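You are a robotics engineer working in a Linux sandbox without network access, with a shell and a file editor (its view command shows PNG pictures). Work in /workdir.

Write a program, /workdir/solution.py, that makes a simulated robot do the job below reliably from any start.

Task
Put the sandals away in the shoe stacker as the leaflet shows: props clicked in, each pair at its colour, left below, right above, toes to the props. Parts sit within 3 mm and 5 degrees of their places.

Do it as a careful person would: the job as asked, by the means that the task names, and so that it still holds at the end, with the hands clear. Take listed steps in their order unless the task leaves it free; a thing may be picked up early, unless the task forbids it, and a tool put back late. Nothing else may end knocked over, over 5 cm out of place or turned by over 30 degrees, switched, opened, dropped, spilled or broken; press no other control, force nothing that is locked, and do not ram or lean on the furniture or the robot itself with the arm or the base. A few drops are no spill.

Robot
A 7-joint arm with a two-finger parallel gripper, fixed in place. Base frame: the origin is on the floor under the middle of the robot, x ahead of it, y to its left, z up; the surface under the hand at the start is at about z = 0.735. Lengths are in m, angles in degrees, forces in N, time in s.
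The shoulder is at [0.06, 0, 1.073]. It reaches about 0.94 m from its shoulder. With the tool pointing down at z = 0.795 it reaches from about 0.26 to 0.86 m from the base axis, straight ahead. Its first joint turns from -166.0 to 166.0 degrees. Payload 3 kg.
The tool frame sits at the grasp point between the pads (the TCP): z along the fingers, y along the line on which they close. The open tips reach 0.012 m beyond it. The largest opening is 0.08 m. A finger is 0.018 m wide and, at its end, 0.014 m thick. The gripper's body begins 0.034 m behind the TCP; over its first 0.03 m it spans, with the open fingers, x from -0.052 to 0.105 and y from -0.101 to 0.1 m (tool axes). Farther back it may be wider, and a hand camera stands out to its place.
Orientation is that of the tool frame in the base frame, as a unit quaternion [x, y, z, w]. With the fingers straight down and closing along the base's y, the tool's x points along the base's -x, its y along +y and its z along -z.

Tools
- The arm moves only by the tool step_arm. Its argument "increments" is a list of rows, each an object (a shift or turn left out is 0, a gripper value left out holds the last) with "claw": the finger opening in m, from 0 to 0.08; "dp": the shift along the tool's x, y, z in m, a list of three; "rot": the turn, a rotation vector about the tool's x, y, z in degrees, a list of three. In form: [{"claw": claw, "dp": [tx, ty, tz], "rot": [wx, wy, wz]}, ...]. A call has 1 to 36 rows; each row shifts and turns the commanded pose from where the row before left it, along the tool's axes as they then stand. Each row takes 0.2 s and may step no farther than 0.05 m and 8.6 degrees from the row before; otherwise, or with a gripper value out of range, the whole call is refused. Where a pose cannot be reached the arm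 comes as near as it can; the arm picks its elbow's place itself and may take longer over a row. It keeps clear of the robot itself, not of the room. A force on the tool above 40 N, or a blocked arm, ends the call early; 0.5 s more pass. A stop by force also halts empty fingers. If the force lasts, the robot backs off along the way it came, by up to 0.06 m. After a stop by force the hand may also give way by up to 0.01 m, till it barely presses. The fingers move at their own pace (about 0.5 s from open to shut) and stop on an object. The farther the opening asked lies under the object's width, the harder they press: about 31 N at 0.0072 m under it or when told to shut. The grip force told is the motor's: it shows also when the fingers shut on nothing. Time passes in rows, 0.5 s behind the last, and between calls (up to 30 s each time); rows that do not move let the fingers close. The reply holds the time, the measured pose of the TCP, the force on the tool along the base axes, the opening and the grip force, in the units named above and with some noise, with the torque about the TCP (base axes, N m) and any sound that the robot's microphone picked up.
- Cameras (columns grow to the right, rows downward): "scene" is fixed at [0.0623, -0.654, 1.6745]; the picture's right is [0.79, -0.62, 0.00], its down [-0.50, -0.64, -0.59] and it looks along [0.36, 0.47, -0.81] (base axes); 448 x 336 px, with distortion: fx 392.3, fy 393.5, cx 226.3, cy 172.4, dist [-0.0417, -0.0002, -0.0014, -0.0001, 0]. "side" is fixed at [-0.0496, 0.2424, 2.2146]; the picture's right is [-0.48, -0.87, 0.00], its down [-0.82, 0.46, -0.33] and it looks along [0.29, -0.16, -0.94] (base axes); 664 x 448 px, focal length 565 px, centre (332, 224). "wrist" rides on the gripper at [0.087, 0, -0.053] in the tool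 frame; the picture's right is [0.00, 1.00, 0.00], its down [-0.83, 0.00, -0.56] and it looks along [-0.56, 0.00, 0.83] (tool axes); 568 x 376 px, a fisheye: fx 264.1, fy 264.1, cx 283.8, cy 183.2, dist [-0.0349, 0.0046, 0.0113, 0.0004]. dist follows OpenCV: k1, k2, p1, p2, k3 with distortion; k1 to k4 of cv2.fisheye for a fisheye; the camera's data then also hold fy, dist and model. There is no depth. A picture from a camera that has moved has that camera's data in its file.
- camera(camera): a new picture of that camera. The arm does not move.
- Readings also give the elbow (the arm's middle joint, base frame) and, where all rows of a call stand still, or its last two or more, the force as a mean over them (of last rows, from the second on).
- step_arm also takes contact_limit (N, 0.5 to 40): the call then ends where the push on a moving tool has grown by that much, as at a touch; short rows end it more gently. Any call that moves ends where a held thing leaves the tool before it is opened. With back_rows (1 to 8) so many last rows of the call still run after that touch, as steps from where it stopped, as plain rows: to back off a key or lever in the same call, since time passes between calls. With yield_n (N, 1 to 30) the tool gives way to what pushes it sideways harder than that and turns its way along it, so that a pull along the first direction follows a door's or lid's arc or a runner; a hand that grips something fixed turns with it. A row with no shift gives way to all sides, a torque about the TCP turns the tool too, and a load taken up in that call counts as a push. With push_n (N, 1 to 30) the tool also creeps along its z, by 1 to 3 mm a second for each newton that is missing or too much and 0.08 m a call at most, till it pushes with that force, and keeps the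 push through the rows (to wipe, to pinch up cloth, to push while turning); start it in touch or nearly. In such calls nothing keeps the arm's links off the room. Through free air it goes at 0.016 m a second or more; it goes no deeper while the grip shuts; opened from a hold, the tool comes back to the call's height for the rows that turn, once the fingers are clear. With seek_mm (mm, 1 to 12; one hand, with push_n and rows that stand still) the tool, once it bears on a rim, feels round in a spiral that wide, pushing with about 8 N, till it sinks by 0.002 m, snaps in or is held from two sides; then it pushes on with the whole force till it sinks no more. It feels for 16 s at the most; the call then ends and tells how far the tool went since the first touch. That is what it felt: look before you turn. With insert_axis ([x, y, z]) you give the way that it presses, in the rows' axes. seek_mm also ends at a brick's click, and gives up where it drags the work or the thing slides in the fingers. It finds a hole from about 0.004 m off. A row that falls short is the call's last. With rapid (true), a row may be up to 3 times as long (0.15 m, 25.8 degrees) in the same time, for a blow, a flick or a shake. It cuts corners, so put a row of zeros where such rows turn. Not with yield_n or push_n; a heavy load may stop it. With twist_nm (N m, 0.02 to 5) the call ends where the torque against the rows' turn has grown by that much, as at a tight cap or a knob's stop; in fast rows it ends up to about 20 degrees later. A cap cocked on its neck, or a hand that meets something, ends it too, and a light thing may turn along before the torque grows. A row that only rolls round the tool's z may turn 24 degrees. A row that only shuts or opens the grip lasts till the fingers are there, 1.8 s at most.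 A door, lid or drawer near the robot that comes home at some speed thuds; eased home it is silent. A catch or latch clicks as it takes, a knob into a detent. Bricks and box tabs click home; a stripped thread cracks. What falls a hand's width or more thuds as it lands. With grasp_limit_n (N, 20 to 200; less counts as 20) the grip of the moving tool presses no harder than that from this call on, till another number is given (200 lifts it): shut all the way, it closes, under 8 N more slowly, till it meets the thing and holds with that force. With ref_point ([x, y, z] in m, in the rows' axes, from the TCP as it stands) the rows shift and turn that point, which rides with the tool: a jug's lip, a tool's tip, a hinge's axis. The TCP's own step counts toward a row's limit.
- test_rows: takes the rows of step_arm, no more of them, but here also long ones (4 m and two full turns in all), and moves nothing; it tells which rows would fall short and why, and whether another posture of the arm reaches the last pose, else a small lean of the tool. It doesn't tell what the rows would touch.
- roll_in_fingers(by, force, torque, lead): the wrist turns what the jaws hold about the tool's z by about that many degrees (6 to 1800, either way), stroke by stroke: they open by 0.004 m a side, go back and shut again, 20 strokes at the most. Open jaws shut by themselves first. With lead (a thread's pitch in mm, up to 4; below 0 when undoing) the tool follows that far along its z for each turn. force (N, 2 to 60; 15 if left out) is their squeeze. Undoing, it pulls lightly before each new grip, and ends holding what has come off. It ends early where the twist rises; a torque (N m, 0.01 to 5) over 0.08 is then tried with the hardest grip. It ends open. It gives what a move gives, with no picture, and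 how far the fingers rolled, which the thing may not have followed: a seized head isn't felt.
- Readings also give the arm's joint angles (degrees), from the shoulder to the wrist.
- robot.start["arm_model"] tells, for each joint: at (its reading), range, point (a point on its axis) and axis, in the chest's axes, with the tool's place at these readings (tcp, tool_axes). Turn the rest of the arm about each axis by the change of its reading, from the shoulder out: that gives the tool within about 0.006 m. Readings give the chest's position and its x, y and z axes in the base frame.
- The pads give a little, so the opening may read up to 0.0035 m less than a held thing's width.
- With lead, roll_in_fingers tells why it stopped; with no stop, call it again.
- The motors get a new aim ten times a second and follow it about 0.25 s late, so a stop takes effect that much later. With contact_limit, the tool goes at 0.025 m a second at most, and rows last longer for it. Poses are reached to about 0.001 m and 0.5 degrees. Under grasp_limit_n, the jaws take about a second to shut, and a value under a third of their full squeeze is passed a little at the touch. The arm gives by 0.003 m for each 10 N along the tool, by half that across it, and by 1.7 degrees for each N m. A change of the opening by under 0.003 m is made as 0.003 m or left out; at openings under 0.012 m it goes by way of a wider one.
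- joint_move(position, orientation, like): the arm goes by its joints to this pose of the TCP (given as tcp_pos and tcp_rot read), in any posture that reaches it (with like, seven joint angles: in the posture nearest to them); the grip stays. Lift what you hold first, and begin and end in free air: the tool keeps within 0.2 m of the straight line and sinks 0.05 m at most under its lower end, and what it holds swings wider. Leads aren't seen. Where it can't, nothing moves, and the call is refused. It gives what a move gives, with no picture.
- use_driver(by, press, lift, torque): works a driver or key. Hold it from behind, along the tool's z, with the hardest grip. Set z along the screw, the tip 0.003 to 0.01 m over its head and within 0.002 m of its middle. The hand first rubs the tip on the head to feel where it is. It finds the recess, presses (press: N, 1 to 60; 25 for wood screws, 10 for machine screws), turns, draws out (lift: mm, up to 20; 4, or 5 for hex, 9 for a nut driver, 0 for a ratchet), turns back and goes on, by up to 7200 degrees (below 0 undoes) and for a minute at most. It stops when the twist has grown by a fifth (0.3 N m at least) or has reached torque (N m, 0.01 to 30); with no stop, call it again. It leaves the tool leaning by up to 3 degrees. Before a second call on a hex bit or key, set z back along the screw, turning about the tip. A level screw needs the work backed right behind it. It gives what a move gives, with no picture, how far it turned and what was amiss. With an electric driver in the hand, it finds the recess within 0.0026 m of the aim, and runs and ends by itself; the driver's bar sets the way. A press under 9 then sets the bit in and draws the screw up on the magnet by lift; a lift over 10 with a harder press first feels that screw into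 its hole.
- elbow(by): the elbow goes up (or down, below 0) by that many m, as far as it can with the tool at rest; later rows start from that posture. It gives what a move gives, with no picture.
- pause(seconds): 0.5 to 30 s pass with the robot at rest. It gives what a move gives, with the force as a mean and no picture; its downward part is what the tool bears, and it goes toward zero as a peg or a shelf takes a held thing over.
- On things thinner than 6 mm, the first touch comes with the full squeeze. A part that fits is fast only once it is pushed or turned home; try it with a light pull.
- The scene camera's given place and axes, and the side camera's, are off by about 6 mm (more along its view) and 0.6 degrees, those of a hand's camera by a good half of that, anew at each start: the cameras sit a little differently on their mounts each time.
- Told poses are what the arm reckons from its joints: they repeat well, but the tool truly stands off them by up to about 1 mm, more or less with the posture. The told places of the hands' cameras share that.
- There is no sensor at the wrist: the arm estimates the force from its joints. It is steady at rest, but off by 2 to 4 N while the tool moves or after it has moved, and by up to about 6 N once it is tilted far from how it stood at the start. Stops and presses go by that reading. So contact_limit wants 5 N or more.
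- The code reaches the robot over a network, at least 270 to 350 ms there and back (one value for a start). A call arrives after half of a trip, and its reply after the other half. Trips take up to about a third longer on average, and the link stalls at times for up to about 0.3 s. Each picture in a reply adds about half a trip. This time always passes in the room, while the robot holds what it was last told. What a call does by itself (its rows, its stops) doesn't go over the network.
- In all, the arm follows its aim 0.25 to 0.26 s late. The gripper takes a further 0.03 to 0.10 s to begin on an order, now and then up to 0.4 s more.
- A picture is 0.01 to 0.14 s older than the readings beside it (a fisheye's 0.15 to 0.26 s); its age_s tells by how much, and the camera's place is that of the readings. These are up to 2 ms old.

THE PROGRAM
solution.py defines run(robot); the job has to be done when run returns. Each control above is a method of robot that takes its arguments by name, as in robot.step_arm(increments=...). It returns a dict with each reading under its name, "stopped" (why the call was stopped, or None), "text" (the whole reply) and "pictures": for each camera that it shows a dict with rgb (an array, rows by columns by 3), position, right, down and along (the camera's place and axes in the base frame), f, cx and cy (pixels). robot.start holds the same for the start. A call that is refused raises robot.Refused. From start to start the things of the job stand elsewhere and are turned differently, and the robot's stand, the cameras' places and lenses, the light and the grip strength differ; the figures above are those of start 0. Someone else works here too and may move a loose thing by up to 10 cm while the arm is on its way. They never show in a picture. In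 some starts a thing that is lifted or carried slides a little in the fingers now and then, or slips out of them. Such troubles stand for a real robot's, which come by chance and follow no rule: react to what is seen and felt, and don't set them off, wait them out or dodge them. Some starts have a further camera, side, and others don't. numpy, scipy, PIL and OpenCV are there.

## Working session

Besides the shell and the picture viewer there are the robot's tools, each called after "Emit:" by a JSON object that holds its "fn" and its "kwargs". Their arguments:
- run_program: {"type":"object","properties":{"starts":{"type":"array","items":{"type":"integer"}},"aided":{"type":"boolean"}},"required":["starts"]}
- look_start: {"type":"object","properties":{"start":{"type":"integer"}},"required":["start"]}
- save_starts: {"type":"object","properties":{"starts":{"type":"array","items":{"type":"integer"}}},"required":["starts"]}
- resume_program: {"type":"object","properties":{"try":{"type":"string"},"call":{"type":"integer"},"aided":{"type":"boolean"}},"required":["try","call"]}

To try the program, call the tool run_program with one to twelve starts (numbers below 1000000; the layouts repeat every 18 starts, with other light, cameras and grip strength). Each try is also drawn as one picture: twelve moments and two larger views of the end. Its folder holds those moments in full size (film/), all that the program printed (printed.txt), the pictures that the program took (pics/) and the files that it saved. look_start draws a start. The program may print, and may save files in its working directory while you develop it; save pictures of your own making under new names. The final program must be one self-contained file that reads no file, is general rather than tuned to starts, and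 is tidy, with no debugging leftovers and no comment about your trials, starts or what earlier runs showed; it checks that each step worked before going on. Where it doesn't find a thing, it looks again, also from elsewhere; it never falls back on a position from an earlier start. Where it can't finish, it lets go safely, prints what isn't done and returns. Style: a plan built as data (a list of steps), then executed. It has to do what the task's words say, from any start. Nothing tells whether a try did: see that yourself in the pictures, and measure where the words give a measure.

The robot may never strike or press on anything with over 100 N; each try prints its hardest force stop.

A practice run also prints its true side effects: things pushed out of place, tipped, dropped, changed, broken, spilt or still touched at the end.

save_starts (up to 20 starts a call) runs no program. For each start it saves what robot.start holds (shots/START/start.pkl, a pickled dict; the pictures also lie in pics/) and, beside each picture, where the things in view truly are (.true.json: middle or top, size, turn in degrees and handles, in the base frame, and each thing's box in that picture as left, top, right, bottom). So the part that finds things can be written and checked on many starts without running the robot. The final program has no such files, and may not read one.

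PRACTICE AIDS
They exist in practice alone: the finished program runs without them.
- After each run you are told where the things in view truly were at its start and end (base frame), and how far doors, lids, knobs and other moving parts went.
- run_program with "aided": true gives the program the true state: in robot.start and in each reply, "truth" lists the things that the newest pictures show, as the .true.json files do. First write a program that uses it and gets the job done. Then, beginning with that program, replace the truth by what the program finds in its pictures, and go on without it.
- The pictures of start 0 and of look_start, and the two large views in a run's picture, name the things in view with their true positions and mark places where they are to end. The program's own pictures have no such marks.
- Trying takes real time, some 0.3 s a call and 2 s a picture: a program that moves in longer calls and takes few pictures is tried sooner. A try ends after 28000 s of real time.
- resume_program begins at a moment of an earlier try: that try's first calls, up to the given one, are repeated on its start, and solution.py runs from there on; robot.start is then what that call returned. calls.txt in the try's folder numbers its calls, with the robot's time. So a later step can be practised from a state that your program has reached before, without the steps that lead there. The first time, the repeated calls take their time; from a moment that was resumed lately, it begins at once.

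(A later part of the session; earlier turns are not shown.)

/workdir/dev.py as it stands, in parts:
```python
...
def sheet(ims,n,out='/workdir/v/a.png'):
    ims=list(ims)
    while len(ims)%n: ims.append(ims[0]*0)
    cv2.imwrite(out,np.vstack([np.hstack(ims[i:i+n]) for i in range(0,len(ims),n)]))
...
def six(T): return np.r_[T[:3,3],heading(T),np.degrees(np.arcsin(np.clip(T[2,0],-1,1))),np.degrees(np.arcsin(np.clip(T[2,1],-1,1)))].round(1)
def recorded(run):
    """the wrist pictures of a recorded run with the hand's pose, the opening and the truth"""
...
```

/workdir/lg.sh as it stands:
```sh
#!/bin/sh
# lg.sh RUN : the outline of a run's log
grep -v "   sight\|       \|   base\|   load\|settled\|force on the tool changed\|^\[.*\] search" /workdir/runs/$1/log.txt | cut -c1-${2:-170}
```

Emit:
{"fn": "run_program", "kwargs": {"starts": [0,1,8], "aided": true}}

```text
start 0: the program ran to its end; ended at 1285 s after 658 calls; force stops 0; side effects: none; picture: runs/009_start0/film.png
truly, at the start (base frame, m): red beach sandal middle [0.586, -0.439, 0.763], turned -51.0 degrees; stacker deck middle [0.497, 0.208, 0.753], turned -90.0 degrees; red beach sandal middle [0.489, 0.331, 0.763], turned -87.0 degrees; yellow beach sandal middle [0.334, 0.402, 0.763], turned -98.0 degrees; stacker deck middle [0.317, 0.032, 0.753], turned 180.0 degrees; yellow beach sandal middle [0.32, -0.418, 0.763], turned 118.0 degrees; blue beach sandal middle [0.628, 0.303, 0.763], turned -178.0 degrees; stacker deck middle [0.497, -0.224, 0.753], turned -90.0 degrees; blue beach sandal middle [0.447, -0.366, 0.763], turned 91.0 degrees; deck prop middle [0.317, 0.204, 0.78], turned 0.0 degrees; deck prop middle [0.317, -0.143, 0.78], turned 0.0 degrees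; deck prop middle [0.317, -0.218, 0.78], turned 0.0 degrees; stacker base middle [0.497, -0.008, 0.763], turned -90.0 degrees; grey work board middle [0.447, -0.008, 0.739], turned -90.0 degrees; stacker leaflet middle [0.789, 0.008, 0.868], turned -92.0 degrees
truly, at the end (base frame, m): red beach sandal middle [0.586, -0.439, 0.763], turned -51.0 degrees; stacker deck middle [0.497, 0.208, 0.753], turned -90.0 degrees; red beach sandal middle [0.489, 0.331, 0.763], turned -87.0 degrees; yellow beach sandal middle [0.334, 0.402, 0.763], turned -98.0 degrees; stacker deck middle [0.087, 0.21, 0.044], turned 27.0 degrees; yellow beach sandal middle [0.32, -0.418, 0.763], turned 118.0 degrees; blue beach sandal middle [0.628, 0.303, 0.763], turned -178.0 degrees; stacker deck middle [0.497, -0.224, 0.753], turned -90.0 degrees; blue beach sandal middle [0.447, -0.366, 0.763], turned 91.0 degrees; deck prop middle [0.417, -0.145, 0.795], turned 179.0 degrees; deck prop middle [0.317, -0.145, 0.795], turned 0.0 degrees; deck prop middle [0.317, -0.218, 0.78], turned 0.0 degrees; grey work board middle [0.447, -0.008, 0.739], turned -90.0 degrees; stacker base middle [0.317, -0.045, 0.763], turned -180.0 degrees; stacker leaflet middle [0.789, 0.008, 0.868], turned -92.0 degrees
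Looking again: it slipped out of the fingers
Looking again: the base is not where it was
Looking again: there is no clear way within reach
Looking again: there is no clear way within reach
Looking again: there is no clear way within reach
Looking again: there is no clear way within reach
Looking again: there is no clear way within reach
Looking again: there is no clear way within reach
Looking again: there is no clear way within reach
Looking again: there is no clear way within reach
Looking again: there is no clear way within reach
Looking again: there is no clear way within reach
Looking again: there is no clear way within reach
Looking again: there is no clear way within reach
Looking again: there is no clear way within reach
Looking again: there is no clear way within reach
Looking again: there is no clear way within reach
Looking again: there is no clear way within reach
Looking again: there is no clear way within reach
Looking again: there is no clear way within reach
Looking again: there is no clear way within reach
Looking again: there is no clear way within reach
Looking again: there is no clear way within reach
Looking again: there is no clear way within reach
Looking again: there is no clear way within reach
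Not done: the prop in the yellow bay
Not done: the prop in the blue bay
Not done: the left red sandal in the red bay
Not done: the left yellow sandal in the yellow bay
Not done: the left blue sandal in the blue bay
Not done: the deck in the red bay
Not done: the deck in the yellow bay
Not done: the deck in the blue bay
Not done: the right red sandal in the red bay
Not done: the right yellow sandal in the yellow bay
Not done: the right blue sandal in the blue bay
calls 658 pics 138 time 1285.0

start 1: the program ran to its end; ended at 1364 s after 554 calls; force stops 0; side effects: none; picture: runs/009_start1/film.png
truly, at the start (base frame, m): red beach sandal middle [0.715, 0.174, 0.763], turned -51.0 degrees; stacker deck middle [0.204, 0.569, 0.753], turned -45.0 degrees; red beach sandal middle [0.025, 0.684, 0.763], turned 120.0 degrees; yellow beach sandal middle [-0.013, 0.553, 0.763], turned -47.0 degrees; stacker deck middle [0.202, 0.317, 0.753], turned -135.0 degrees; yellow beach sandal middle [0.493, 0.046, 0.763], turned 133.0 degrees; blue beach sandal middle [0.22, 0.709, 0.763], turned -126.0 degrees; stacker deck middle [0.51, 0.264, 0.753], turned -45.0 degrees; blue beach sandal middle [0.575, 0.128, 0.763], turned 136.0 degrees; deck prop middle [0.08, 0.439, 0.78], turned 45.0 degrees; deck prop middle [0.325, 0.194, 0.78], turned 45.0 degrees; deck prop middle [0.378, 0.141, 0.78], turned 45.0 degrees; stacker base middle [0.357, 0.416, 0.763], turned -45.0 degrees; grey work board middle [0.322, 0.381, 0.739], turned -45.0 degrees; stacker leaflet middle [0.521, 0.61, 0.868], turned -43.0 degrees
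truly, at the end (base frame, m): red beach sandal middle [0.715, 0.174, 0.763], turned -51.0 degrees; stacker deck middle [0.249, 0.636, 0.76], turned -25.0 degrees; red beach sandal middle [0.025, 0.684, 0.763], turned 120.0 degrees; yellow beach sandal middle [0.051, 0.561, 0.763], turned -164.0 degrees; stacker deck middle [0.202, 0.317, 0.753], turned -135.0 degrees; yellow beach sandal middle [0.493, 0.046, 0.763], turned 133.0 degrees; blue beach sandal middle [0.22, 0.71, 0.763], turned -125.0 degrees; stacker deck middle [0.51, 0.263, 0.753], turned -45.0 degrees; blue beach sandal middle [0.575, 0.128, 0.763], turned 136.0 degrees; deck prop middle [0.411, 0.385, 0.804], turned -95.0 degrees; deck prop middle [0.42, 0.482, 0.811], turned 136.0 degrees; deck prop middle [0.378, 0.141, 0.78], turned 45.0 degrees; grey work board middle [0.322, 0.381, 0.739], turned -45.0 degrees; stacker base middle [0.519, 0.474, 0.766], turned 85.0 degrees
Looking again: the prop has shifted too far in the fingers
Looking again: the prop cannot be taken where it lies
Looking again: the prop cannot be taken where it lies
Looking again: the prop cannot be taken where it lies
Looking again: the left yellow sandal has shifted too far in the fingers
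Looking again: it slipped out of the fingers
Looking again: the base is not where it was
Looking again: the base is not where it was
Looking again: the prop cannot be taken where it lies
Looking again: the prop cannot be taken where it lies
Looking again: the prop cannot be taken where it lies
Looking again: the prop cannot be taken where it lies
Looking again: the prop cannot be taken where it lies
Looking again: the prop cannot be taken where it lies
Looking again: the prop cannot be taken where it lies
Looking again: the prop cannot be taken where it lies
Looking again: the prop cannot be taken where it lies
Not done: the prop in the yellow bay
Not done: the prop in the blue bay
Not done: the left red sandal in the red bay
Not done: the left yellow sandal in the yellow bay
Not done: the left blue sandal in the blue bay
Not done: the deck in the red bay
Not done: the deck in the yellow bay
Not done: the deck in the blue bay
Not done: the right red sandal in the red bay
Not done: the right yellow sandal in the yellow bay
Not done: the right blue sandal in the blue bay
calls 554 pics 133 time 1364.0

start 8: the program ran to its end; ended at 794 s after 434 calls; force stops 0; side effects: none; picture: runs/009_start8/film.png
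truly, at the start (base frame, m): red beach sandal middle [0.762, 0.316, 0.763], turned 139.0 degrees; stacker deck middle [0.31, 0.675, 0.753], turned -45.0 degrees; red beach sandal middle [0.175, 0.741, 0.763], turned -42.0 degrees; yellow beach sandal middle [0.056, 0.663, 0.763], turned 108.0 degrees; stacker deck middle [0.308, 0.424, 0.753], turned -135.0 degrees; yellow beach sandal middle [0.617, 0.126, 0.763], turned -44.0 degrees; blue beach sandal middle [0.256, 0.821, 0.763], turned -43.0 degrees; stacker deck middle [0.616, 0.37, 0.753], turned -45.0 degrees; blue beach sandal middle [0.703, 0.221, 0.763], turned 117.0 degrees; deck prop middle [0.186, 0.545, 0.78], turned 45.0 degrees; deck prop middle [0.431, 0.3, 0.78], turned 45.0 degrees; deck prop middle [0.484, 0.247, 0.78], turned 45.0 degrees; grey work board middle [0.428, 0.487, 0.739], turned -45.0 degrees; stacker base middle [0.463, 0.523, 0.763], turned -45.0 degrees
truly, at the end (base frame, m): red beach sandal middle [0.762, 0.316, 0.763], turned 139.0 degrees; stacker deck middle [0.31, 0.675, 0.753], turned -45.0 degrees; red beach sandal middle [0.175, 0.741, 0.763], turned -42.0 degrees; yellow beach sandal middle [0.056, 0.663, 0.763], turned 108.0 degrees; stacker deck middle [0.308, 0.424, 0.753], turned -135.0 degrees; yellow beach sandal middle [0.617, 0.126, 0.763], turned -44.0 degrees; blue beach sandal middle [0.256, 0.821, 0.763], turned -43.0 degrees; stacker deck middle [0.616, 0.37, 0.753], turned -45.0 degrees; blue beach sandal middle [0.703, 0.221, 0.763], turned 117.0 degrees; deck prop middle [0.458, 0.638, 0.795], turned -48.0 degrees; deck prop middle [0.524, 0.563, 0.795], turned 132.0 degrees; deck prop middle [0.484, 0.247, 0.78], turned 45.0 degrees; stacker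 base middle [0.449, 0.497, 0.763], turned -48.0 degrees; grey work board middle [0.428, 0.487, 0.739], turned -45.0 degrees; stacker leaflet middle [0.646, 0.729, 0.868], turned -53.0 degrees
Looking again: the base is not where it was
Looking again: the prop is not to be seen in its place
Looking again: the prop is not to be seen in its place
Looking again: the base is not where it was
Not done: the prop in the yellow bay
Not done: the prop in the blue bay
Not done: the left red sandal in the red bay
Not done: the left yellow sandal in the yellow bay
Not done: the left blue sandal in the blue bay
Not done: the deck in the red bay
Not done: the deck in the yellow bay
Not done: the deck in the blue bay
Not done: the right red sandal in the red bay
Not done: the right yellow sandal in the yellow bay
Not done: the right blue sandal in the blue bay
calls 434 pics 91 time 793.8
```

```bash
cd /workdir; ./lg.sh 009_start0 | head -120
```

```text
[  0 p0   0.0] SURVEY
[  4 p1   5.3] find_base True (array([497.5,  -7.1, 757.5,   0.1,   0. ,   0. ]), 'err [0.5 0.9 0.5] yaw 0.1 tilt 0.0/0') 0.5s
[ 22 p7  35.4] calibrate True [-1.65, -0.71, -1.4, -0.06, -0.04, 0.2] [497.   -8.8 757.8  -0.    0.    0. ] err [-0.  -0.8  0.8] yaw -0.0 tilt 0.0/0
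[ 22 p7  35.4] colours True [108.8 103.6  92. ] {'red': 100, 'yellow': 0, 'blue': -100}
[ 22 p7  35.4] board True [-48.7   0.5 -14.5  -0.    0.    0.1] [194.9  18.9 -22.5  -1.6  -0.    0.1]
[ 22 p7  35.4] STEP prop red
[ 22 p7  35.4]  approach prop [-178.3  211.7  -14.1   89.7    0.1   -0.3] grip [ 0.  0. 52. -0.  0.  0.] 80
[ 30 p8  61.2]  picked [ 0.5  0.5 -0.2 -0.2  0.3 -0.1] w 69.7 f 30.9 [ 47.   7.  -7. 167.   5.   6. -54.]
[ 38 p10  71.9]  lined up [-0.2 -0.4 19.2  0.   0.2  0.1] [ 34.  25. -23. 128.  19.  31.  -4.]
[ 40 p10  92.1]    >> step_arm ['the tool went since the first touch: [-0.0018, -0.0007, -0.0002]'] F [-2.4, -13.5, 10.9]
[ 41 p10  99.3]    >> step_arm ['the tool went since the first touch: [-0.0008, -0.0005, -0.0017]', 'heard: snap', 'stopped in row 8: it sank and bears again, or is held 
[ 41 p10  99.3]  click True True [-2.3 -1.2 -0.4  0.5 -1.1 -1.6]
[ 45 p11 103.7]  INSPECT prop red True [ 0.1  0.  -0.5 -0.  -0.3 -1.2]
[ 45 p11 103.7] STEP prop yellow
[ 45 p11 103.7]  approach prop [-176.4 -134.   -15.   -90.    -0.     0.3] grip [ 0.  0. 56. 90.  0.  0.] 40
[ 53 p12 118.0]  picked [-1.   0.1  0.2  0.1  0.   0.1] w 15.4 f 31.3 [ 28.   4. -51. 173.  19.   6. -41.]
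[ 55 p12 120.7]    >> step_arm ['stopped in row 4: the held thing left the tool; the commanded pose is now the measured one'] F [0.0, -0.7, -0.1]
[ 55 p12 120.7] TROUBLE <run_path>.Trouble: it slipped out of the fingers [ 314.6 -144.   863.1   -0.2   -1.    -1. ] w 0.0
[ 58 p12 125.0] SURVEY
[ 76 p18 155.3] STEP prop yellow
[ 76 p18 155.3]  approach prop [-175.5 -134.2  -15.1  -89.9   -0.2    0.4] grip [ 0.  0. 56. 90.  0.  0.] 40
[ 84 p19 190.8]  picked [-0.4  0.5 -0.2 -0.3 -0.   0.1] w 15.4 f 30.8 [ 31.   5. -51. 172.  28.   6. -47.]
[ 92 p21 202.8]  lined up [-0.  -0.2 19.3 -0.2  0.1  0.1] [  20.   23.  -19.  131.   15.   27. -101.]
[ 94 p21 209.3]    >> step_arm ['the tool went since the first touch: [-0.0001, -0.0024, -0.0128]', 'heard: snap', 'stopped in row 8: it sank and bears again, or is held 
[ 94 p21 209.3]  click False False [-2.6 -0.3  4.3 -0.2  0.  -0.1]
[ 97 p22 211.9] TROUBLE <run_path>.Trouble: the base is not where it was [595.2  -8.5 845.2  90.2  -0.7  -1.3] w 16.5
[ 99 p22 217.7]    >> step_arm ['heard: thud'] F [0.1, -5.4, -2.1]
[101 p22 220.9]  lowered False [-0.5 -0.6 18.8  0.   1.  -0.2]
[104 p22 225.9] SURVEY
[122 p28 256.3] find_base True (array([318.2, -44.7, 757.8, -90. ,  -0. ,   0. ]), 'err [-0.3  1.2  0.8] yaw -0.0 tilt 0.0/0') 1.8s
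[123 p28 256.3]    test: would fall short: row 15, 16, 17, 18, 19, 20, 21, 22, 23, 24, 25, 26, 27 (row 15: the arm would meet the robot's body; short by 0.006 m and 6.0 d
[124 p28 256.3]    test: would fall short: row 8, 9, 10, 11, 12, 13, 14, 15, 16, 17, 18, 19 (row 8: the arm would meet the robot's body; short by 0.039 m and 13.0 degrees
[124 p28 256.3] REGROUP [  4.7   9.2 -38.6 116.9  -6.7  74.6 -31.4]
[127 p28 289.1]    test: would fall short: row 11, 12, 13, 14, 15, 16, 17, 18, 19, 20, 21, 22, 23, 24, 25, 26, 27, 28 (row 11: the arm would meet the robot's body; short 
[128 p28 289.1]    test: would fall short: row 9, 10, 11, 12, 13, 14, 15, 16, 17, 18, 19 (row 9: the arm would meet the robot's body; short by 0.004 m and 2.0 degrees; no
[128 p28 289.1] TROUBLE <run_path>.Trouble: there is no clear way within reach [ 473.8  -71.6 1079.7   82.6    0.    -0.2] w 40.5
[130 p28 291.9] SURVEY
[147 p33 326.6]    test: would fall short: row 4, 5, 6, 7, 8, 9, 10, 11, 12, 13, 14, 15, 16, 17, 18, 19 (row 4: the arm would meet the robot's body; short by 0.008 m and 
[148 p33 326.6]    test: would fall short: row 5, 6, 7, 8, 9, 10, 11, 12, 13, 14, 15, 16, 17, 18, 19, 20, 21, 22, 23 (row 5: the arm would meet the robot's body; short by
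[148 p33 326.6] REGROUP [  20.1  -29.5  -21.1  170.3  -19.7   23.9 -172.8]
[151 p33 335.0]    test: would fall short: row 17, 18, 19, 20, 21, 22, 23, 24, 25, 26 (row 17: the arm would meet the robot's body; short by 0.017 m and 5.0 degrees; no c
[152 p33 335.0]    test: would fall short: row 9, 10, 11, 12, 13, 14, 15, 16, 17, 18, 19 (row 9: joint 2, 4 at its end (1 is at the shoulder); short by 0.013 m and 5.0 de
[152 p33 335.0] TROUBLE <run_path>.Trouble: there is no clear way within reach [ 473.5  -71.3 1080.1   55.2   -0.     0.2] w 40.5
[154 p33 337.9] SURVEY
[171 p38 371.9]    test: would fall short: row 4, 5, 6, 7, 8, 9, 10, 11, 12, 13, 14, 15, 16, 17, 18, 19 (row 4: the arm would meet the robot's body; short by 0.008 m and 
[172 p38 371.9]    test: would fall short: row 5, 6, 7, 8, 9, 10, 11, 12, 13, 14, 15, 16, 17, 18, 19, 20, 21, 22, 23 (row 5: the arm would meet the robot's body; short by
[172 p38 371.9] REGROUP [  23.   -30.1  -25.4  170.1  -23.8   24.6 -170.4]
[175 p38 380.4]    test: would fall short: row 17, 18, 19, 20, 21, 22, 23, 24, 25, 26 (row 17: the arm would meet the robot's body; short by 0.017 m and 5.0 degrees; no c
[176 p38 380.4]    test: would fall short: row 9, 10, 11, 12, 13, 14, 15, 16, 17, 18, 19 (row 9: joint 2, 4 at its end (1 is at the shoulder); short by 0.013 m and 6.0 de
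[176 p38 380.4] TROUBLE <run_path>.Trouble: there is no clear way within reach [ 473.7  -71.9 1080.3   55.1   -0.     0.2] w 40.5
[178 p38 383.3] SURVEY
[195 p43 417.7]    test: would fall short: row 4, 5, 6, 7, 8, 9, 10, 11, 12, 13, 14, 15, 16, 17, 18, 19 (row 4: the arm would meet the robot's body; short by 0.009 m and 
[196 p43 417.7]    test: would fall short: row 5, 6, 7, 8, 9, 10, 11, 12, 13, 14, 15, 16, 17, 18, 19, 20, 21, 22, 23 (row 5: the arm would meet the robot's body; short by
[196 p43 417.7] REGROUP [  21.9  -30.2  -24.   170.6  -23.2   23.8 -170.6]
[199 p43 426.1]    test: would fall short: row 17, 18, 19, 20, 21, 23, 24, 25, 26 (row 17: the arm would meet the robot's body; short by 0.017 m and 5.0 degrees; no clear
[200 p43 426.1]    test: would fall short: row 9, 10, 11, 12, 13, 14, 15, 16, 17, 18, 19 (row 9: joint 2, 4 at its end (1 is at the shoulder); short by 0.011 m and 5.0 de
[200 p43 426.1] TROUBLE <run_path>.Trouble: there is no clear way within reach [ 473.8  -72.1 1080.1   55.    -0.    -0.3] w 40.5
[202 p43 429.0] SURVEY
[219 p48 462.8]    test: would fall short: row 4, 5, 6, 7, 8, 9, 10, 11, 12, 13, 14, 15, 16, 17, 18, 19 (row 4: the arm would meet the robot's body; short by 0.008 m and 
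[220 p48 462.8]    test: would fall short: row 5, 6, 7, 8, 9, 10, 11, 12, 13, 14, 15, 16, 17, 18, 19, 20, 21, 22, 23 (row 5: the arm would meet the robot's body; short by
[220 p48 462.8] REGROUP [  22.2  -29.9  -24.4  170.4  -23.    23.8 -170.8]
[223 p48 471.2]    test: would fall short: row 17, 18, 19, 20, 21, 23, 24, 25, 26 (row 17: the arm would meet the robot's body; short by 0.02 m and 6.0 degrees; no clear 
[224 p48 471.2]    test: would fall short: row 9, 10, 11, 12, 13, 14, 15, 16, 17, 18, 19 (row 9: joint 2, 4 at its end (1 is at the shoulder); short by 0.012 m and 5.0 de
[224 p48 471.2] TROUBLE <run_path>.Trouble: there is no clear way within reach [ 473.3  -71.8 1079.7   55.    -0.1    0.1] w 40.5
[226 p48 474.0] SURVEY
[243 p53 507.5]    test: would fall short: row 4, 5, 6, 7, 8, 9, 10, 11, 12, 13, 14, 15, 16, 17, 18, 19 (row 4: the arm would meet the robot's body; short by 0.008 m and 
[244 p53 507.5]    test: would fall short: row 5, 6, 7, 8, 9, 10, 11, 12, 13, 14, 15, 16, 17, 18, 19, 20, 21, 22, 23 (row 5: the arm would meet the robot's body; short by
[244 p53 507.5] REGROUP [  22.8  -30.1  -24.9  170.2  -24.    24.4 -170. ]
[247 p53 516.3]    test: would fall short: row 17, 18, 19, 20, 21, 22, 23, 24, 25, 26 (row 17: the arm would meet the robot's body; short by 0.016 m and 5.0 degrees; no c
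[248 p53 516.3]    test: would fall short: row 9, 10, 11, 12, 13, 14, 15, 16, 17, 18, 19 (row 9: joint 2, 4 at its end (1 is at the shoulder); short by 0.013 m and 5.0 de
[248 p53 516.3] TROUBLE <run_path>.Trouble: there is no clear way within reach [ 474.3  -71.9 1080.2   55.     0.1    0.1] w 40.5
[250 p53 519.2] SURVEY
[267 p58 552.9]    test: would fall short: row 4, 5, 6, 7, 8, 9, 10, 11, 12, 13, 14, 15, 16, 17, 18, 19 (row 4: the arm would meet the robot's body; short by 0.008 m and 
[268 p58 552.9]    test: would fall short: row 5, 6, 7, 8, 9, 10, 11, 12, 13, 14, 15, 16, 17, 18, 19, 20, 21, 22, 23 (row 5: the arm would meet the robot's body; short by
[268 p58 552.9] REGROUP [  22.3  -30.   -24.2  170.2  -22.8   24.3 -171. ]
[271 p58 561.5]    test: would fall short: row 17, 18, 19, 20, 21, 23, 24, 25, 26 (row 17: the arm would meet the robot's body; short by 0.02 m and 6.0 degrees; no clear 
[272 p58 561.5]    test: would fall short: row 9, 10, 11, 12, 13, 14, 15, 16, 17, 18, 19 (row 9: joint 2, 4 at its end (1 is at the shoulder); short by 0.013 m and 5.0 de
[272 p58 561.5] TROUBLE <run_path>.Trouble: there is no clear way within reach [ 473.9  -71.7 1079.8   55.    -0.1    0.1] w 40.5
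[274 p58 564.2] SURVEY
[291 p63 598.2]    test: would fall short: row 4, 5, 6, 7, 8, 9, 10, 11, 12, 13, 14, 15, 16, 17, 18, 19 (row 4: the arm would meet the robot's body; short by 0.008 m and 
[292 p63 598.2]    test: would fall short: row 5, 6, 7, 8, 9, 10, 11, 12, 13, 14, 15, 16, 17, 18, 19, 20, 21, 22, 23 (row 5: the arm would meet the robot's body; short by
[292 p63 598.2] REGROUP [  22.2  -29.8  -24.   170.2  -23.2   24.3 -170.5]
[295 p63 606.7]    test: would fall short: row 17, 18, 19, 20, 21, 23, 24, 25, 26 (row 17: the arm would meet the robot's body; short by 0.02 m and 6.0 degrees; no clear 
[296 p63 606.7]    test: would fall short: row 9, 10, 11, 12, 13, 14, 15, 16, 17, 18, 19 (row 9: joint 2, 4 at its end (1 is at the shoulder); short by 0.012 m and 5.0 de
[296 p63 606.7] TROUBLE <run_path>.Trouble: there is no clear way within reach [ 473.8  -71.1 1080.7   55.2    0.1   -0.1] w 40.5
[298 p63 609.7] SURVEY
[315 p68 643.7]    test: would fall short: row 4, 5, 6, 7, 8, 9, 10, 11, 12, 13, 14, 15, 16, 17, 18, 19 (row 4: the arm would meet the robot's body; short by 0.007 m and 
[316 p68 643.7]    test: would fall short: row 5, 6, 7, 8, 9, 10, 11, 12, 13, 14, 15, 16, 17, 18, 19, 20, 21, 22, 23 (row 5: the arm would meet the robot's body; short by
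[316 p68 643.7] REGROUP [  21.7  -29.9  -23.5  170.2  -22.2   24.5 -171.2]
[319 p68 652.0]    test: would fall short: row 17, 18, 19, 20, 21, 23, 24, 25, 26 (row 17: the arm would meet the robot's body; short by 0.02 m and 6.0 degrees; no clear 
[320 p68 652.0]    test: would fall short: row 9, 10, 11, 12, 13, 14, 15, 16, 17, 18, 19 (row 9: joint 2, 4 at its end (1 is at the shoulder); short by 0.012 m and 5.0 de
[320 p68 652.0] TROUBLE <run_path>.Trouble: there is no clear way within reach [ 473.8  -71.6 1079.8   55.    -0.1   -0.1] w 40.5
[322 p68 655.0] SURVEY
[339 p73 689.3]    test: would fall short: row 4, 5, 6, 7, 8, 9, 10, 11, 12, 13, 14, 15, 16, 17, 18, 19 (row 4: the arm would meet the robot's body; short by 0.008 m and 
[340 p73 689.3]    test: would fall short: row 5, 6, 7, 8, 9, 10, 11, 12, 13, 14, 15, 16, 17, 18, 19, 20, 21, 22, 23 (row 5: the arm would meet the robot's body; short by
[340 p73 689.3] REGROUP [  22.1  -29.9  -24.   170.3  -22.6   24.  -170.8]
[343 p73 697.9]    test: would fall short: row 17, 18, 19, 20, 21, 22, 23, 24, 25, 26 (row 17: the arm would meet the robot's body; short by 0.017 m and 5.0 degrees; no c
[344 p73 697.9]    test: would fall short: row 9, 10, 11, 12, 13, 14, 15, 16, 17, 18, 19 (row 9: joint 2, 4 at its end (1 is at the shoulder); short by 0.013 m and 6.0 de
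[344 p73 697.9] TROUBLE <run_path>.Trouble: there is no clear way within reach [ 473.8  -71.8 1079.9   55.    -0.2    0.2] w 40.5
[346 p73 700.9] SURVEY
[363 p78 735.3]    test: would fall short: row 4, 5, 6, 7, 8, 9, 10, 11, 12, 13, 14, 15, 16, 17, 18, 19 (row 4: the arm would meet the robot's body; short by 0.008 m and 
[364 p78 735.3]    test: would fall short: row 5, 6, 7, 8, 9, 10, 11, 12, 13, 14, 15, 16, 17, 18, 19, 20, 21, 22, 23 (row 5: the arm would meet the robot's body; short by
[364 p78 735.3] REGROUP [  22.1  -29.7  -24.   170.3  -22.7   24.  -170.7]
[367 p78 743.5]    test: would fall short: row 17, 18, 19, 20, 21, 23, 24, 25, 26 (row 17: the arm would meet the robot's body; short by 0.02 m and 6.0 degrees; no clear 
[368 p78 743.5]    test: would fall short: row 9, 10, 11, 12, 13, 14, 15, 16, 17, 18, 19 (row 9: joint 2, 4 at its end (1 is at the shoulder); short by 0.012 m and 5.0 de
[368 p78 743.5] TROUBLE <run_path>.Trouble: there is no clear way within reach [ 473.4  -71.5 1080.3   55.2    0.     0. ] w 40.5
[370 p78 746.5] SURVEY
[387 p83 780.4]    test: would fall short: row 4, 5, 6, 7, 8, 9, 10, 11, 12, 13, 14, 15, 16, 17, 18, 19 (row 4: the arm would meet the robot's body; short by 0.008 m and 
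[388 p83 780.4]    test: would fall short: row 5, 6, 7, 8, 9, 10, 11, 12, 13, 14, 15, 16, 17, 18, 19, 20, 21, 22, 23 (row 5: the arm would meet the robot's body; short by
[388 p83 780.4] REGROUP [  22.1  -30.1  -24.2  170.3  -22.4   24.1 -171.3]
[391 p83 789.1]    test: would fall short: row 17, 18, 19, 20, 21, 23, 24, 25, 26 (row 17: the arm would meet the robot's body; short by 0.02 m and 6.0 degrees; no clear 
[392 p83 789.1]    test: would fall short: row 9, 10, 11, 12, 13, 14, 15, 16, 17, 18, 19 (row 9: joint 2, 4 at its end (1 is at the shoulder); short by 0.012 m and 5.0 de
[392 p83 789.1] TROUBLE <run_path>.Trouble: there is no clear way within reach [ 474.   -71.7 1080.2   55.2   -0.1   -0.1] w 40.5
[394 p83 792.1] SURVEY
[411 p88 826.0]    test: would fall short: row 4, 5, 6, 7, 8, 9, 10, 11, 12, 13, 14, 15, 16, 17, 18, 19 (row 4: the arm would meet the robot's body; short by 0.009 m and 
[412 p88 826.0]    test: would fall short: row 5, 6, 7, 8, 9, 10, 11, 12, 13, 14, 15, 16, 17, 18, 19, 20, 21, 22, 23 (row 5: the arm would meet the robot's body; short by
[412 p88 826.0] REGROUP [  21.9  -29.7  -23.6  170.2  -22.7   24.3 -170.8]
[415 p88 834.3]    test: would fall short: row 17, 18, 19, 20, 21, 23, 24, 25, 26 (row 17: the arm would meet the robot's body; short by 0.02 m and 6.0 degrees; no clear 
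[416 p88 834.3]    test: would fall short: row 9, 10, 11, 12, 13, 14, 15, 16, 17, 18, 19 (row 9: joint 2, 4 at its end (1 is at the shoulder); short by 0.013 m and 6.0 de
[416 p88 834.3] TROUBLE <run_path>.Trouble: there is no clear way within reach [ 473.9  -71.7 1080.2   55.    -0.1    0.1] w 40.5
```

```bash
cd /workdir && sed -n '/STEP prop red/,/SURVEY/p' runs/009_start8/log.txt | head -62 | cut -c1-190
```

```text
[ 22 p7  36.9] STEP prop red
[ 22 p7  36.9]  approach prop [-178.8  211.5  -14.4   89.5   -0.2    0. ] grip [ 0.  0. 52. -0.  0.  0.] 80
[ 26 p8  55.0]    sight prop share 0.72 n 173 merit 0.77 moved [ 1.   0.2 -0.6 -0.2 -0.   0.2] err [ 1.4 -0.5 -0.1] yaw -0.3 tilt 0.2/0
[ 26 p8  55.0]    sight deck share 0.84 n 90 merit 0.72 moved [-0.3 -0.4 -0.2 -0.  -0.2 -0.1] err [-1.2 -0.4  0.3] yaw -0.0 tilt 0.7/0
[ 26 p8  55.0]    sight deck share 0.99 n 253 merit 0.98 moved [ 0.1  0.2 -0.  -0.2  0.   0. ] err [0.7 0.7 0.1] yaw 0.1 tilt 0.2/0
[ 30 p8  62.4]  picked [-0.8 -0.5 -0.2  0.4 -0.   0.1] w 69.6 f 33.4 [ 72.  30.   5. 124.  -5.  27. -54.]
[ 33 p9  67.3]    sight prop share 0.88 n 69 merit 0.84 moved [-0.1  0.8  0.3  0.1  0.4  0.1] err [ 1.   1.2 -0.3] yaw 0.2 tilt 0.5/1
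[ 33 p9  67.3]    load [ 0.7  0.9  0.5 -0.3  0.5  0. ]
[ 33 p9  67.3]    base (array([-0.1,  0.4, -0.1,  0. , -0.1, -0.1]), 'err [-0.7  0.7  0.3] yaw 0.1 tilt 0.1/0') share 0.97 n 401
[ 39 p9  74.0]    settled in 6 [-0.09, 0.03, -1.27, -0.23, 0.16, -0.23]
[ 40 p10  74.0]    sight prop share 0.83 n 73 merit 0.81 moved [-3.   0.1 -2.3 -0.   6.2 -0.2] err [ 1.4  1.3 -3.3] yaw -0.3 tilt 6.4/0
[ 40 p10  74.0]    load [-2.4  1.  -1.8 -0.3  6.6 -0.1]
[ 40 p10  74.0]    base (array([ 0. ,  0. , -0.1, -0. , -0.1, -0. ]), 'err [-0.7  0.8  0.2] yaw 0.0 tilt 0.1/0') share 0.98 n 365
[ 43 p10  77.6]    settled in 3 [-0.08, 0.54, 0.53, 0.08, -0.06, 0.21]
[ 44 p11  77.6]    sight prop share 0.95 n 69 merit 0.89 moved [ 3.4  0.   2.8  0.2 -6.9  0.1] err [ 0.8  1.6 -0.5] yaw 0.4 tilt 6.9/7
[ 44 p11  77.6]    load [ 1.3  1.   0.6 -0.1 -0.3  0. ]
[ 44 p11  77.6]    base (array([-0.1, -0. , -0.1, -0. , -0.1, -0. ]), 'err [-0.8  0.7  0.2] yaw 0.0 tilt 0.1/0') share 0.96 n 354
[ 45 p11  79.5]    settled in 1 [-0.33, -0.04, -0.42, 0.12, 0.04, -0.23]
[ 46 p12  79.5]    sight prop share 0.97 n 69 merit 0.90 moved [-0.2 -0.7 -0.1 -0.1  0.3 -0. ] err [ 1.   1.2 -0.1] yaw -0.2 tilt 0.5/0
[ 46 p12  79.5]    load [ 1.1  0.3  0.4 -0.2  0.  -0. ]
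[ 46 p12  79.5]    base (array([ 0.2, -0.1, -0. ,  0. , -0.1, -0. ]), 'err [-0.6  0.6  0.3] yaw 0.0 tilt 0.1/0') share 0.98 n 370
[ 48 p12  82.1]    settled in 2 [0.43, -0.14, 0.32, -0.06, 0.28, 0.25]
[ 48 p12  82.1]  lined up [ 0.4 -0.1 19.3 -0.1  0.3  0.2] [ 65.  61. -11.  59.  11.  61.   9.]
[ 50 p12  91.6]    >> step_arm ['the tool went since the first touch: [-0.0006, -0.0011, -0.0012]', 'heard: snap', 'stopped in row 8: it sank and bears again, or is held from two sides; the 
[ 50 p12  91.6]  click True True [-1.  -0.1 -0.6  0.2 -0.9 -0. ]
[ 54 p13  95.8]    base (array([-0.6, -0. , -0.2,  0.2, -0. , -0.1]), 'err [-0.5  1.3  0.2] yaw 0.2 tilt 0.1/0') share 0.99 n 455
[ 54 p13  95.8]    sight prop share 0.86 n 150 merit 0.87 moved [-0.4  0.3 -0.2 -0.3  0.7  0.3] err [ 0.7  0.6 -1.2] yaw 0.3 tilt 0.2/0
[ 54 p13  95.8]  INSPECT prop red True [ 0.3  0.  -0.7 -0.  -0.2  0.2]
[ 54 p13  95.8] STEP prop yellow
[ 54 p13  95.8]  approach prop [-178.6 -134.8  -14.5   89.8    0.2    0.1] grip [ 0.  0. 56. 90.  0.  0.] 40
[ 58 p14 105.0]    sight prop share 0.85 n 150 merit 0.84 moved [ 0.1 -0.4  0.9 -0.4  0.3  0.4] err [ 0.5 -1.2  1.3] yaw 0.3 tilt 0.3/0
[ 58 p14 105.0]    sight prop share 0.90 n 180 merit 0.87 moved [-0.3 -0.9 -0.1  0.1  0.5  0.4] err [0.  0.1 0.1] yaw -0.2 tilt 0.1/0
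[ 58 p14 105.0]    sight deck share 0.98 n 268 merit 0.88 moved [-0.5 -0.3  0.4 -0.2  0.1 -0. ] err [-1.4 -0.3  0.8] yaw 0.0 tilt 0.5/0
[ 58 p14 105.0]    sight deck share 0.88 n 91 merit 0.76 moved [-0.3 -0.1  0.1  0.3  0.   0.1] err [-0.1  0.5  0.1] yaw 0.1 tilt 0.2/0
[ 62 p14 111.9]  picked [-0.7  0.4 -0.6 -0.2  0.2 -0. ] w 15.5 f 32.5 [  26.   20.   11.  141.  -12.   19. -178.]
[ 65 p15 117.1]    sight prop share 0.70 n 47 merit 0.75 moved [-0.7 -2.6 -0.7 -2.1  0.9 -0.2] err [-0.1 -2.   0.1] yaw 0.2 tilt 2.4/0
[ 65 p15 117.1]    load [-0.5 -1.7 -0.1 -1.9  1.1 -0.1]
[ 65 p15 117.1]    base (array([-0.7,  0.6, -0.6, -0. , -0.2,  0. ]), 'err [-1.2  1.9 -0.3] yaw 0.2 tilt 0.2/0') share 0.93 n 470
[ 67 p15 119.9]    settled in 2 [0.09, 0.39, 0.0, 0.17, 0.07, -0.13]
[ 68 p16 119.9]    sight prop share 0.68 n 46 merit 0.73 moved [-0.2 -0.2 -0.2 -0.1 -0.1 -0.1] err [ 0.2 -2.2 -0.3] yaw -0.0 tilt 0.3/2
[ 68 p16 119.9]    sight prop share 0.57 n 46 merit 0.66 moved [-0.6 -0.5 -3.1  0.4  0.4 -0.1] err [ 0.1 -5.7 -2.9] yaw -0.2 tilt 7.7/2
[ 68 p16 119.9]    sight prop share 0.83 n 48 merit 0.83 moved [ 0.4 -2.5 -0.1 -2.5 -0.7  0.1] err [ 0.3 -0.2 -0.1] yaw 0.2 tilt 5.4/2
[ 68 p16 119.9]    load [-0.2  3.8 -0.2  3.6  0.4  0. ]
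[ 68 p16 119.9]    base (array([ 0.4, -0.3, -0.1, -0. , -0.1,  0. ]), 'err [-0.8  1.6  0.2] yaw 0.2 tilt 0.1/0') share 0.94 n 447
[ 69 p16 121.8]    settled in 1 [0.02, -0.28, 0.43, -0.22, -0.06, 0.03]
[ 70 p17 121.8]    sight prop share 0.83 n 46 merit 0.83 moved [ 0.5 -1.   3.2 -1.  -0.2 -0.1] err [0.6 0.2 2.2] yaw 0.1 tilt 1.0/3
[ 70 p17 121.8]    load [ 0.4  2.6  2.9  2.6  0.1 -0.1]
[ 70 p17 121.8]    base (array([-0.1, -0.1, -0.2, -0. , -0.1,  0. ]), 'err [-0.9  1.5  0.1] yaw 0.1 tilt 0.1/0') share 0.93 n 451
[ 76 p17 128.5]    settled in 6 [-0.14, 0.59, -0.23, 0.03, -0.18, -0.02]
[ 77 p18 128.5]    sight prop share 0.78 n 46 merit 0.80 moved [-0.2 -0.4  0.  -0.3  0.1 -0.1] err [-0.2 -0.7  2.2] yaw 0.0 tilt 0.3/2
[ 77 p18 128.5]    load [ 0.2  2.2  2.9  2.3  0.3 -0.1]
[ 77 p18 128.5]    base (array([ 0. , -0.2, -0.1,  0. , -0.1,  0. ]), 'err [-0.9  1.3  0.3] yaw 0.2 tilt 0.1/0') share 0.93 n 448
[ 81 p18 133.2]    settled in 4 [-0.39, 0.17, -0.33, 0.22, 0.03, 0.05]
[ 81 p18 133.2]  lined up [-1.2  0.1 18.7  0.2  0.   0. ] [ 52.  56.  -1.  69.  -2.  56. -82.]
[ 83 p18 145.1]    >> step_arm ['the tool went since the first touch: [-0.0002, -0.0017, -0.0012]', 'heard: snap', 'stopped in row 8: it sank and bears again, or is held from two sides; the 
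[ 83 p18 145.1]  click True True [-1.4  0.9  2.4 -1.3  0.  -0.4]
[ 87 p19 149.0]    base (array([ 0.3,  0.3, -0.2, -0. , -0.1,  0. ]), 'err [-0.6  1.6  0.2] yaw 0.1 tilt 0.1/0') share 0.90 n 810
[ 87 p19 149.0]    sight prop share 0.87 n 152 merit 0.87 moved [ 0.2  0.2  1.7  0.9  1.1 -0.3] err [ 0.8 -0.8  3.8] yaw -0.4 tilt 0.9/0
[ 87 p19 149.0]  INSPECT prop yellow False [ 0.2 -1.4  4.4  0.8 -0.2 -0.6]
[ 87 p19 149.0] STEP prop yellow
[ 87 p19 149.0]  approach prop [101.2  -1.4   4.4  -0.6   0.2   0.8] grip [ 0.  0. 56. 90.  0.  0.] 40
[ 91 p20 153.3]    sight prop share 0.75 n 152 merit 0.78 moved [ 0.1 -0.3  0.7  0.3  0.2 -0.4] err [ 1.  -1.4  4.9] yaw -0.8 tilt 1.1/0
```

```bash
cd /workdir && ./lg.sh 009_start1 150 | grep -v "test:" | sed -n '6,50p'; grep -n "sight prop" runs/009_start1/log.txt | head -12 | cut -c1-170
```

```text
[ 22 p7  36.2] STEP prop red
[ 22 p7  36.2]  approach prop [-178.6  211.6  -14.6   90.1   -0.1   -0.2] grip [ 0.  0. 52. -0.  0.  0.] 80
[ 30 p8  62.0]  picked [-0.8 -0.   0.5  0.2 -0.1  0.3] w 69.5 f 37.7 [ 72.  18.  13. 148. -15.  16. -37.]
[ 33 p9  67.1] TROUBLE <run_path>.Trouble: the prop has shifted too far in the fingers [355.  555.5 846.   45.2   0.1   0.2] w 68.8
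[ 37 p9  75.5]  lowered False [ 4.8 -1.8 28.7 -0.1  0.1 -0.3]
[ 40 p9  80.0] SURVEY
[ 58 p15 110.4] STEP prop red
[ 58 p15 110.4] stopover None 1.2s
[ 58 p15 110.4] stopover None 1.7s
[ 58 p15 110.4] TROUBLE <run_path>.Trouble: the prop cannot be taken where it lies [ 538.2  188.4 1008.4   44.8  -22.2   -0.1] w 79.8
[ 60 p15 138.6] SURVEY
[ 78 p21 169.5] STEP prop red
[ 78 p21 169.5] stopover None 9.0s
[ 78 p21 169.5] stopover None 3.0s
[ 78 p21 169.5] TROUBLE <run_path>.Trouble: the prop cannot be taken where it lies [ 538.3  188.5 1008.6   44.9  -21.7   -0.3] w 79.8
[ 80 p21 186.3] SURVEY
[ 98 p27 217.5] STEP prop red
[ 98 p27 217.5] stopover None 7.2s
[ 98 p27 217.5] stopover None 1.9s
[ 98 p27 217.5] TROUBLE <run_path>.Trouble: the prop cannot be taken where it lies [ 538.9  189.  1007.    44.8  -21.9    0.2] w 79.8
[100 p27 231.5] SURVEY
[118 p33 262.5] STEP prop red
[118 p33 262.5] stopover None 1.3s
[118 p33 262.5] stopover (array([ 36.,   0.,  19., 180.,   0.,   0.]), array([-124. ,  325.5,  -14.2,  150. ,    0. ,   -0. ])) 3.6s
[118 p33 262.5]  approach left yellow sandal [-165.6  357.2  -14.8  -91.9   -0.4   -2.6] grip [ 36.   0.  19. 180.   0.   0.] 76
[126 p34 285.5]  picked [-0.1  0.9  0.7 -0.1  0.  -0. ] w 49.2 f 5.3 [ 78.  32.  15. 128. -17.  23. -26.]
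[132 p35 297.2] STEP prop red
[132 p35 297.2] stopover None 2.3s
[132 p35 297.2] stopover (array([ -8. ,   2.6,  16.2, 180. , -25. ,   0. ]), array([-124. ,  325.5,  -14.2,  150. ,    0. ,   -0. ])) 5.2s
[132 p35 297.2]  approach left yellow sandal [-124.6  326.1  -13.   150.     0.1    0.1] grip [ -8.    2.6  16.2 180.  -25.    0. ] 68
[140 p36 316.4]  picked [ 0.2  0.2  1.3  0.2 -0.1  0.7] w 38.3 f 11.7 [ 75.  38.  13. 116.  25.  38.  48.]
[146 p37 323.9] STEP prop red
[146 p37 323.9] stopover None 1.8s
[146 p37 323.9] stopover (array([ -8. ,   2.6,  16.2, 180. , -25. ,   0. ]), array([-124. ,  325.5,  -14.2,  150. ,    0. ,   -0. ])) 6.1s
[146 p37 323.9]  approach left yellow sandal [-123.5  326.1  -16.2  150.    -0.2   -0.1] grip [ -8.    2.6  16.2 180.  -25.    0. ] 68
[154 p38 343.3]  picked [-0.7 -0.7  1.1 -0.1  0.  -0. ] w 38.1 f 12.8 [ 74.  38.  13. 116.  26.  38.  49.]
[157 p39 345.9] TROUBLE <run_path>.Trouble: the left yellow sandal has shifted too far in the fingers [ 46.7 557.4 790.5  15.  -25.2  -0.1] w 38.1
[160 p39 351.9]  lowered True [-0.6 -0.6 -0.4 -0.1 -0.1 -0. ]
[163 p39 357.5] SURVEY
[181 p45 385.8] STEP prop red
[181 p45 385.8] stopover None 2.1s
[181 p45 385.8] stopover (array([36.,  0., 19., -0.,  0.,  0.]), array([-124. ,  325.4,  -14.2,  150. ,    0. ,   -0. ])) 6.0s
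[181 p45 385.8]  approach left yellow sandal [-124.7  325.4  -15.3  149.1   -0.    -2.2] grip [36.  0. 19. -0.  0.  0.] 76
[189 p46 412.4]  picked [ 0.9  0.1  0.8  0.2  0.2 -0.2] w 49.5 f 4.7 [ 77.  34.  16. 126. -22.  21. -83.]
[195 p47 420.1] STEP prop red
22:[ 26 p8  54.4]    sight prop share 0.68 n 174 merit 0.74 moved [ 0.6  0.1 -0.3 -0.1  0.  -0. ] err [1.1 1.  0.5] yaw 0.0 tilt 0.4/0
27:[ 33 p9  67.1]    sight prop share 0.21 n 72 merit 0.32 moved [-3.5 -0.3  2.1 -1.5 -0.4  0.3] err [ 6.6  0.4 33. ] yaw 0.2 tilt 1.5/15
28:[ 33 p9  67.1]    sight prop share 0.26 n 84 merit 0.35 moved [-2.6  0.3 -0.5 -0.5  0.7  0. ] err [ 6.   0.3 30.9] yaw -0.0 tilt 8.7/15
29:[ 33 p9  67.1]    sight prop share 0.20 n 68 merit 0.30 moved [-5.7  0.7  4.3  0.2  0.9 -0.3] err [ 6.8  0.4 34.8] yaw -0.4 tilt 7.1/15
30:[ 33 p9  67.1]    sight prop share 0.34 n 99 merit 0.41 moved [ 2.3  0.  -3.2 -1.2 -0.2  0.2] err [ 6.7  0.4 27.8] yaw 0.5 tilt 17.9/15
31:[ 33 p9  67.1]    sight prop share 0.26 n 67 merit 0.29 moved [ 4.1 -0.3  0.3  0.  -4.   0.3] err [16.3 -0.6 32.6] yaw 0.2 tilt 22.0/15
38:[ 58 p15 110.4]    sight prop share 0.22 n 379 merit 0.31 moved [ 2.9 -3.2 -0.2  1.   0.7  1.3] 
45:[ 58 p15 110.4]    sight prop share 0.70 n 461 merit 0.73 moved [-0.2  0.4 -0.   0.2  0.4  0.2] 
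47:[ 58 p15 110.4]    sight prop share 0.76 n 656 merit 0.78 moved [ 0.3 -0.  -0.1 -0.1 -0.  -0.2] 
69:[ 78 p21 169.5]    sight prop share 0.72 n 509 merit 0.74 moved [ 0.3 -0.1 -0.2 -0.3  0.1 -0.2] 
76:[ 78 p21 169.5]    sight prop share 0.69 n 470 merit 0.72 moved [ 0.3 -0.3 -0.5 -0.3 -0.4 -0.1] 
78:[ 78 p21 169.5]    sight prop share 0.74 n 656 merit 0.76 moved [-0.  -0.  -0.2 -0.  -0.1 -0. ] 
```

```bash
cd /workdir && grep -n "       prop" runs/009_start1/log.txt | sed -n '4,6p' | cut -c1-170; cat > t13.py <<'E'
from dev import *
run=sys.argv[1]; R=recorded(run); ims=[]
for k in sys.argv[2:]:
    ims.append(R[int(k)-1][0]['rgb'][::-1,::-1,::-1].copy()); cv2.putText(ims[-1],k,(5,20),0,0.7,(0,255,0),2)
sheet(ims,3 if len(ims)>4 else 2)
E
python3 t13.py 009_start1 8 9 10 11; python3 - <<'E'
from dev import *
R=recorded('009_start1')
for k in (8,9,11): print([t for t in R[k][3] if 'prop' in t['name']][0], six(R[k][1]))
E
```

```text
51:[ 58 p15 110.4]       prop (array([-178.8, -135.2,  -15.6,  -90.2,   -0.2,    0.2]), '', 'err [ 0.1 -1.1 -0.2] yaw -0.3 tilt 0.3/0')
52:[ 58 p15 110.4]       prop (array([-178.7, -210.4,  -15.5,  -90.4,    0.1,    0.3]), '', 'err [ 0.2 -1.1 -0. ] yaw -0.4 tilt 0.3/0')
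53:[ 58 p15 110.4]       prop (array([-179.2,  198.8,   -6.5,  -88.1,   84.8,   -5. ]), '', 'err [-0.4 -3.   1.3] yaw 1.9 tilt 88.6/90')
{'name': 'deck prop', 'centre': [0.348, 0.549, 0.8], 'size': [0.07, 0.016, 0.075], 'yaw': -45.0, 'tilt': 15, 'foot_top_z': [0.762, 0.838]} [355.  555.5 846.   45.2   0.1   0.2]
{'name': 'deck prop', 'centre': [0.063, 0.457, 0.751], 'size': [0.07, 0.016, 0.075], 'yaw': 45.0, 'tilt': 90, 'foot_top_z': [0.743, 0.759]} [ 129.1  599.4 1008.2   45.   -22.    -0.1]
{'name': 'deck prop', 'centre': [0.063, 0.457, 0.751], 'size': [0.07, 0.016, 0.075], 'yaw': 45.0, 'tilt': 90, 'foot_top_z': [0.743, 0.759]} [ 334.4  394.8 1008.    44.9  -21.9   -0.1]
```

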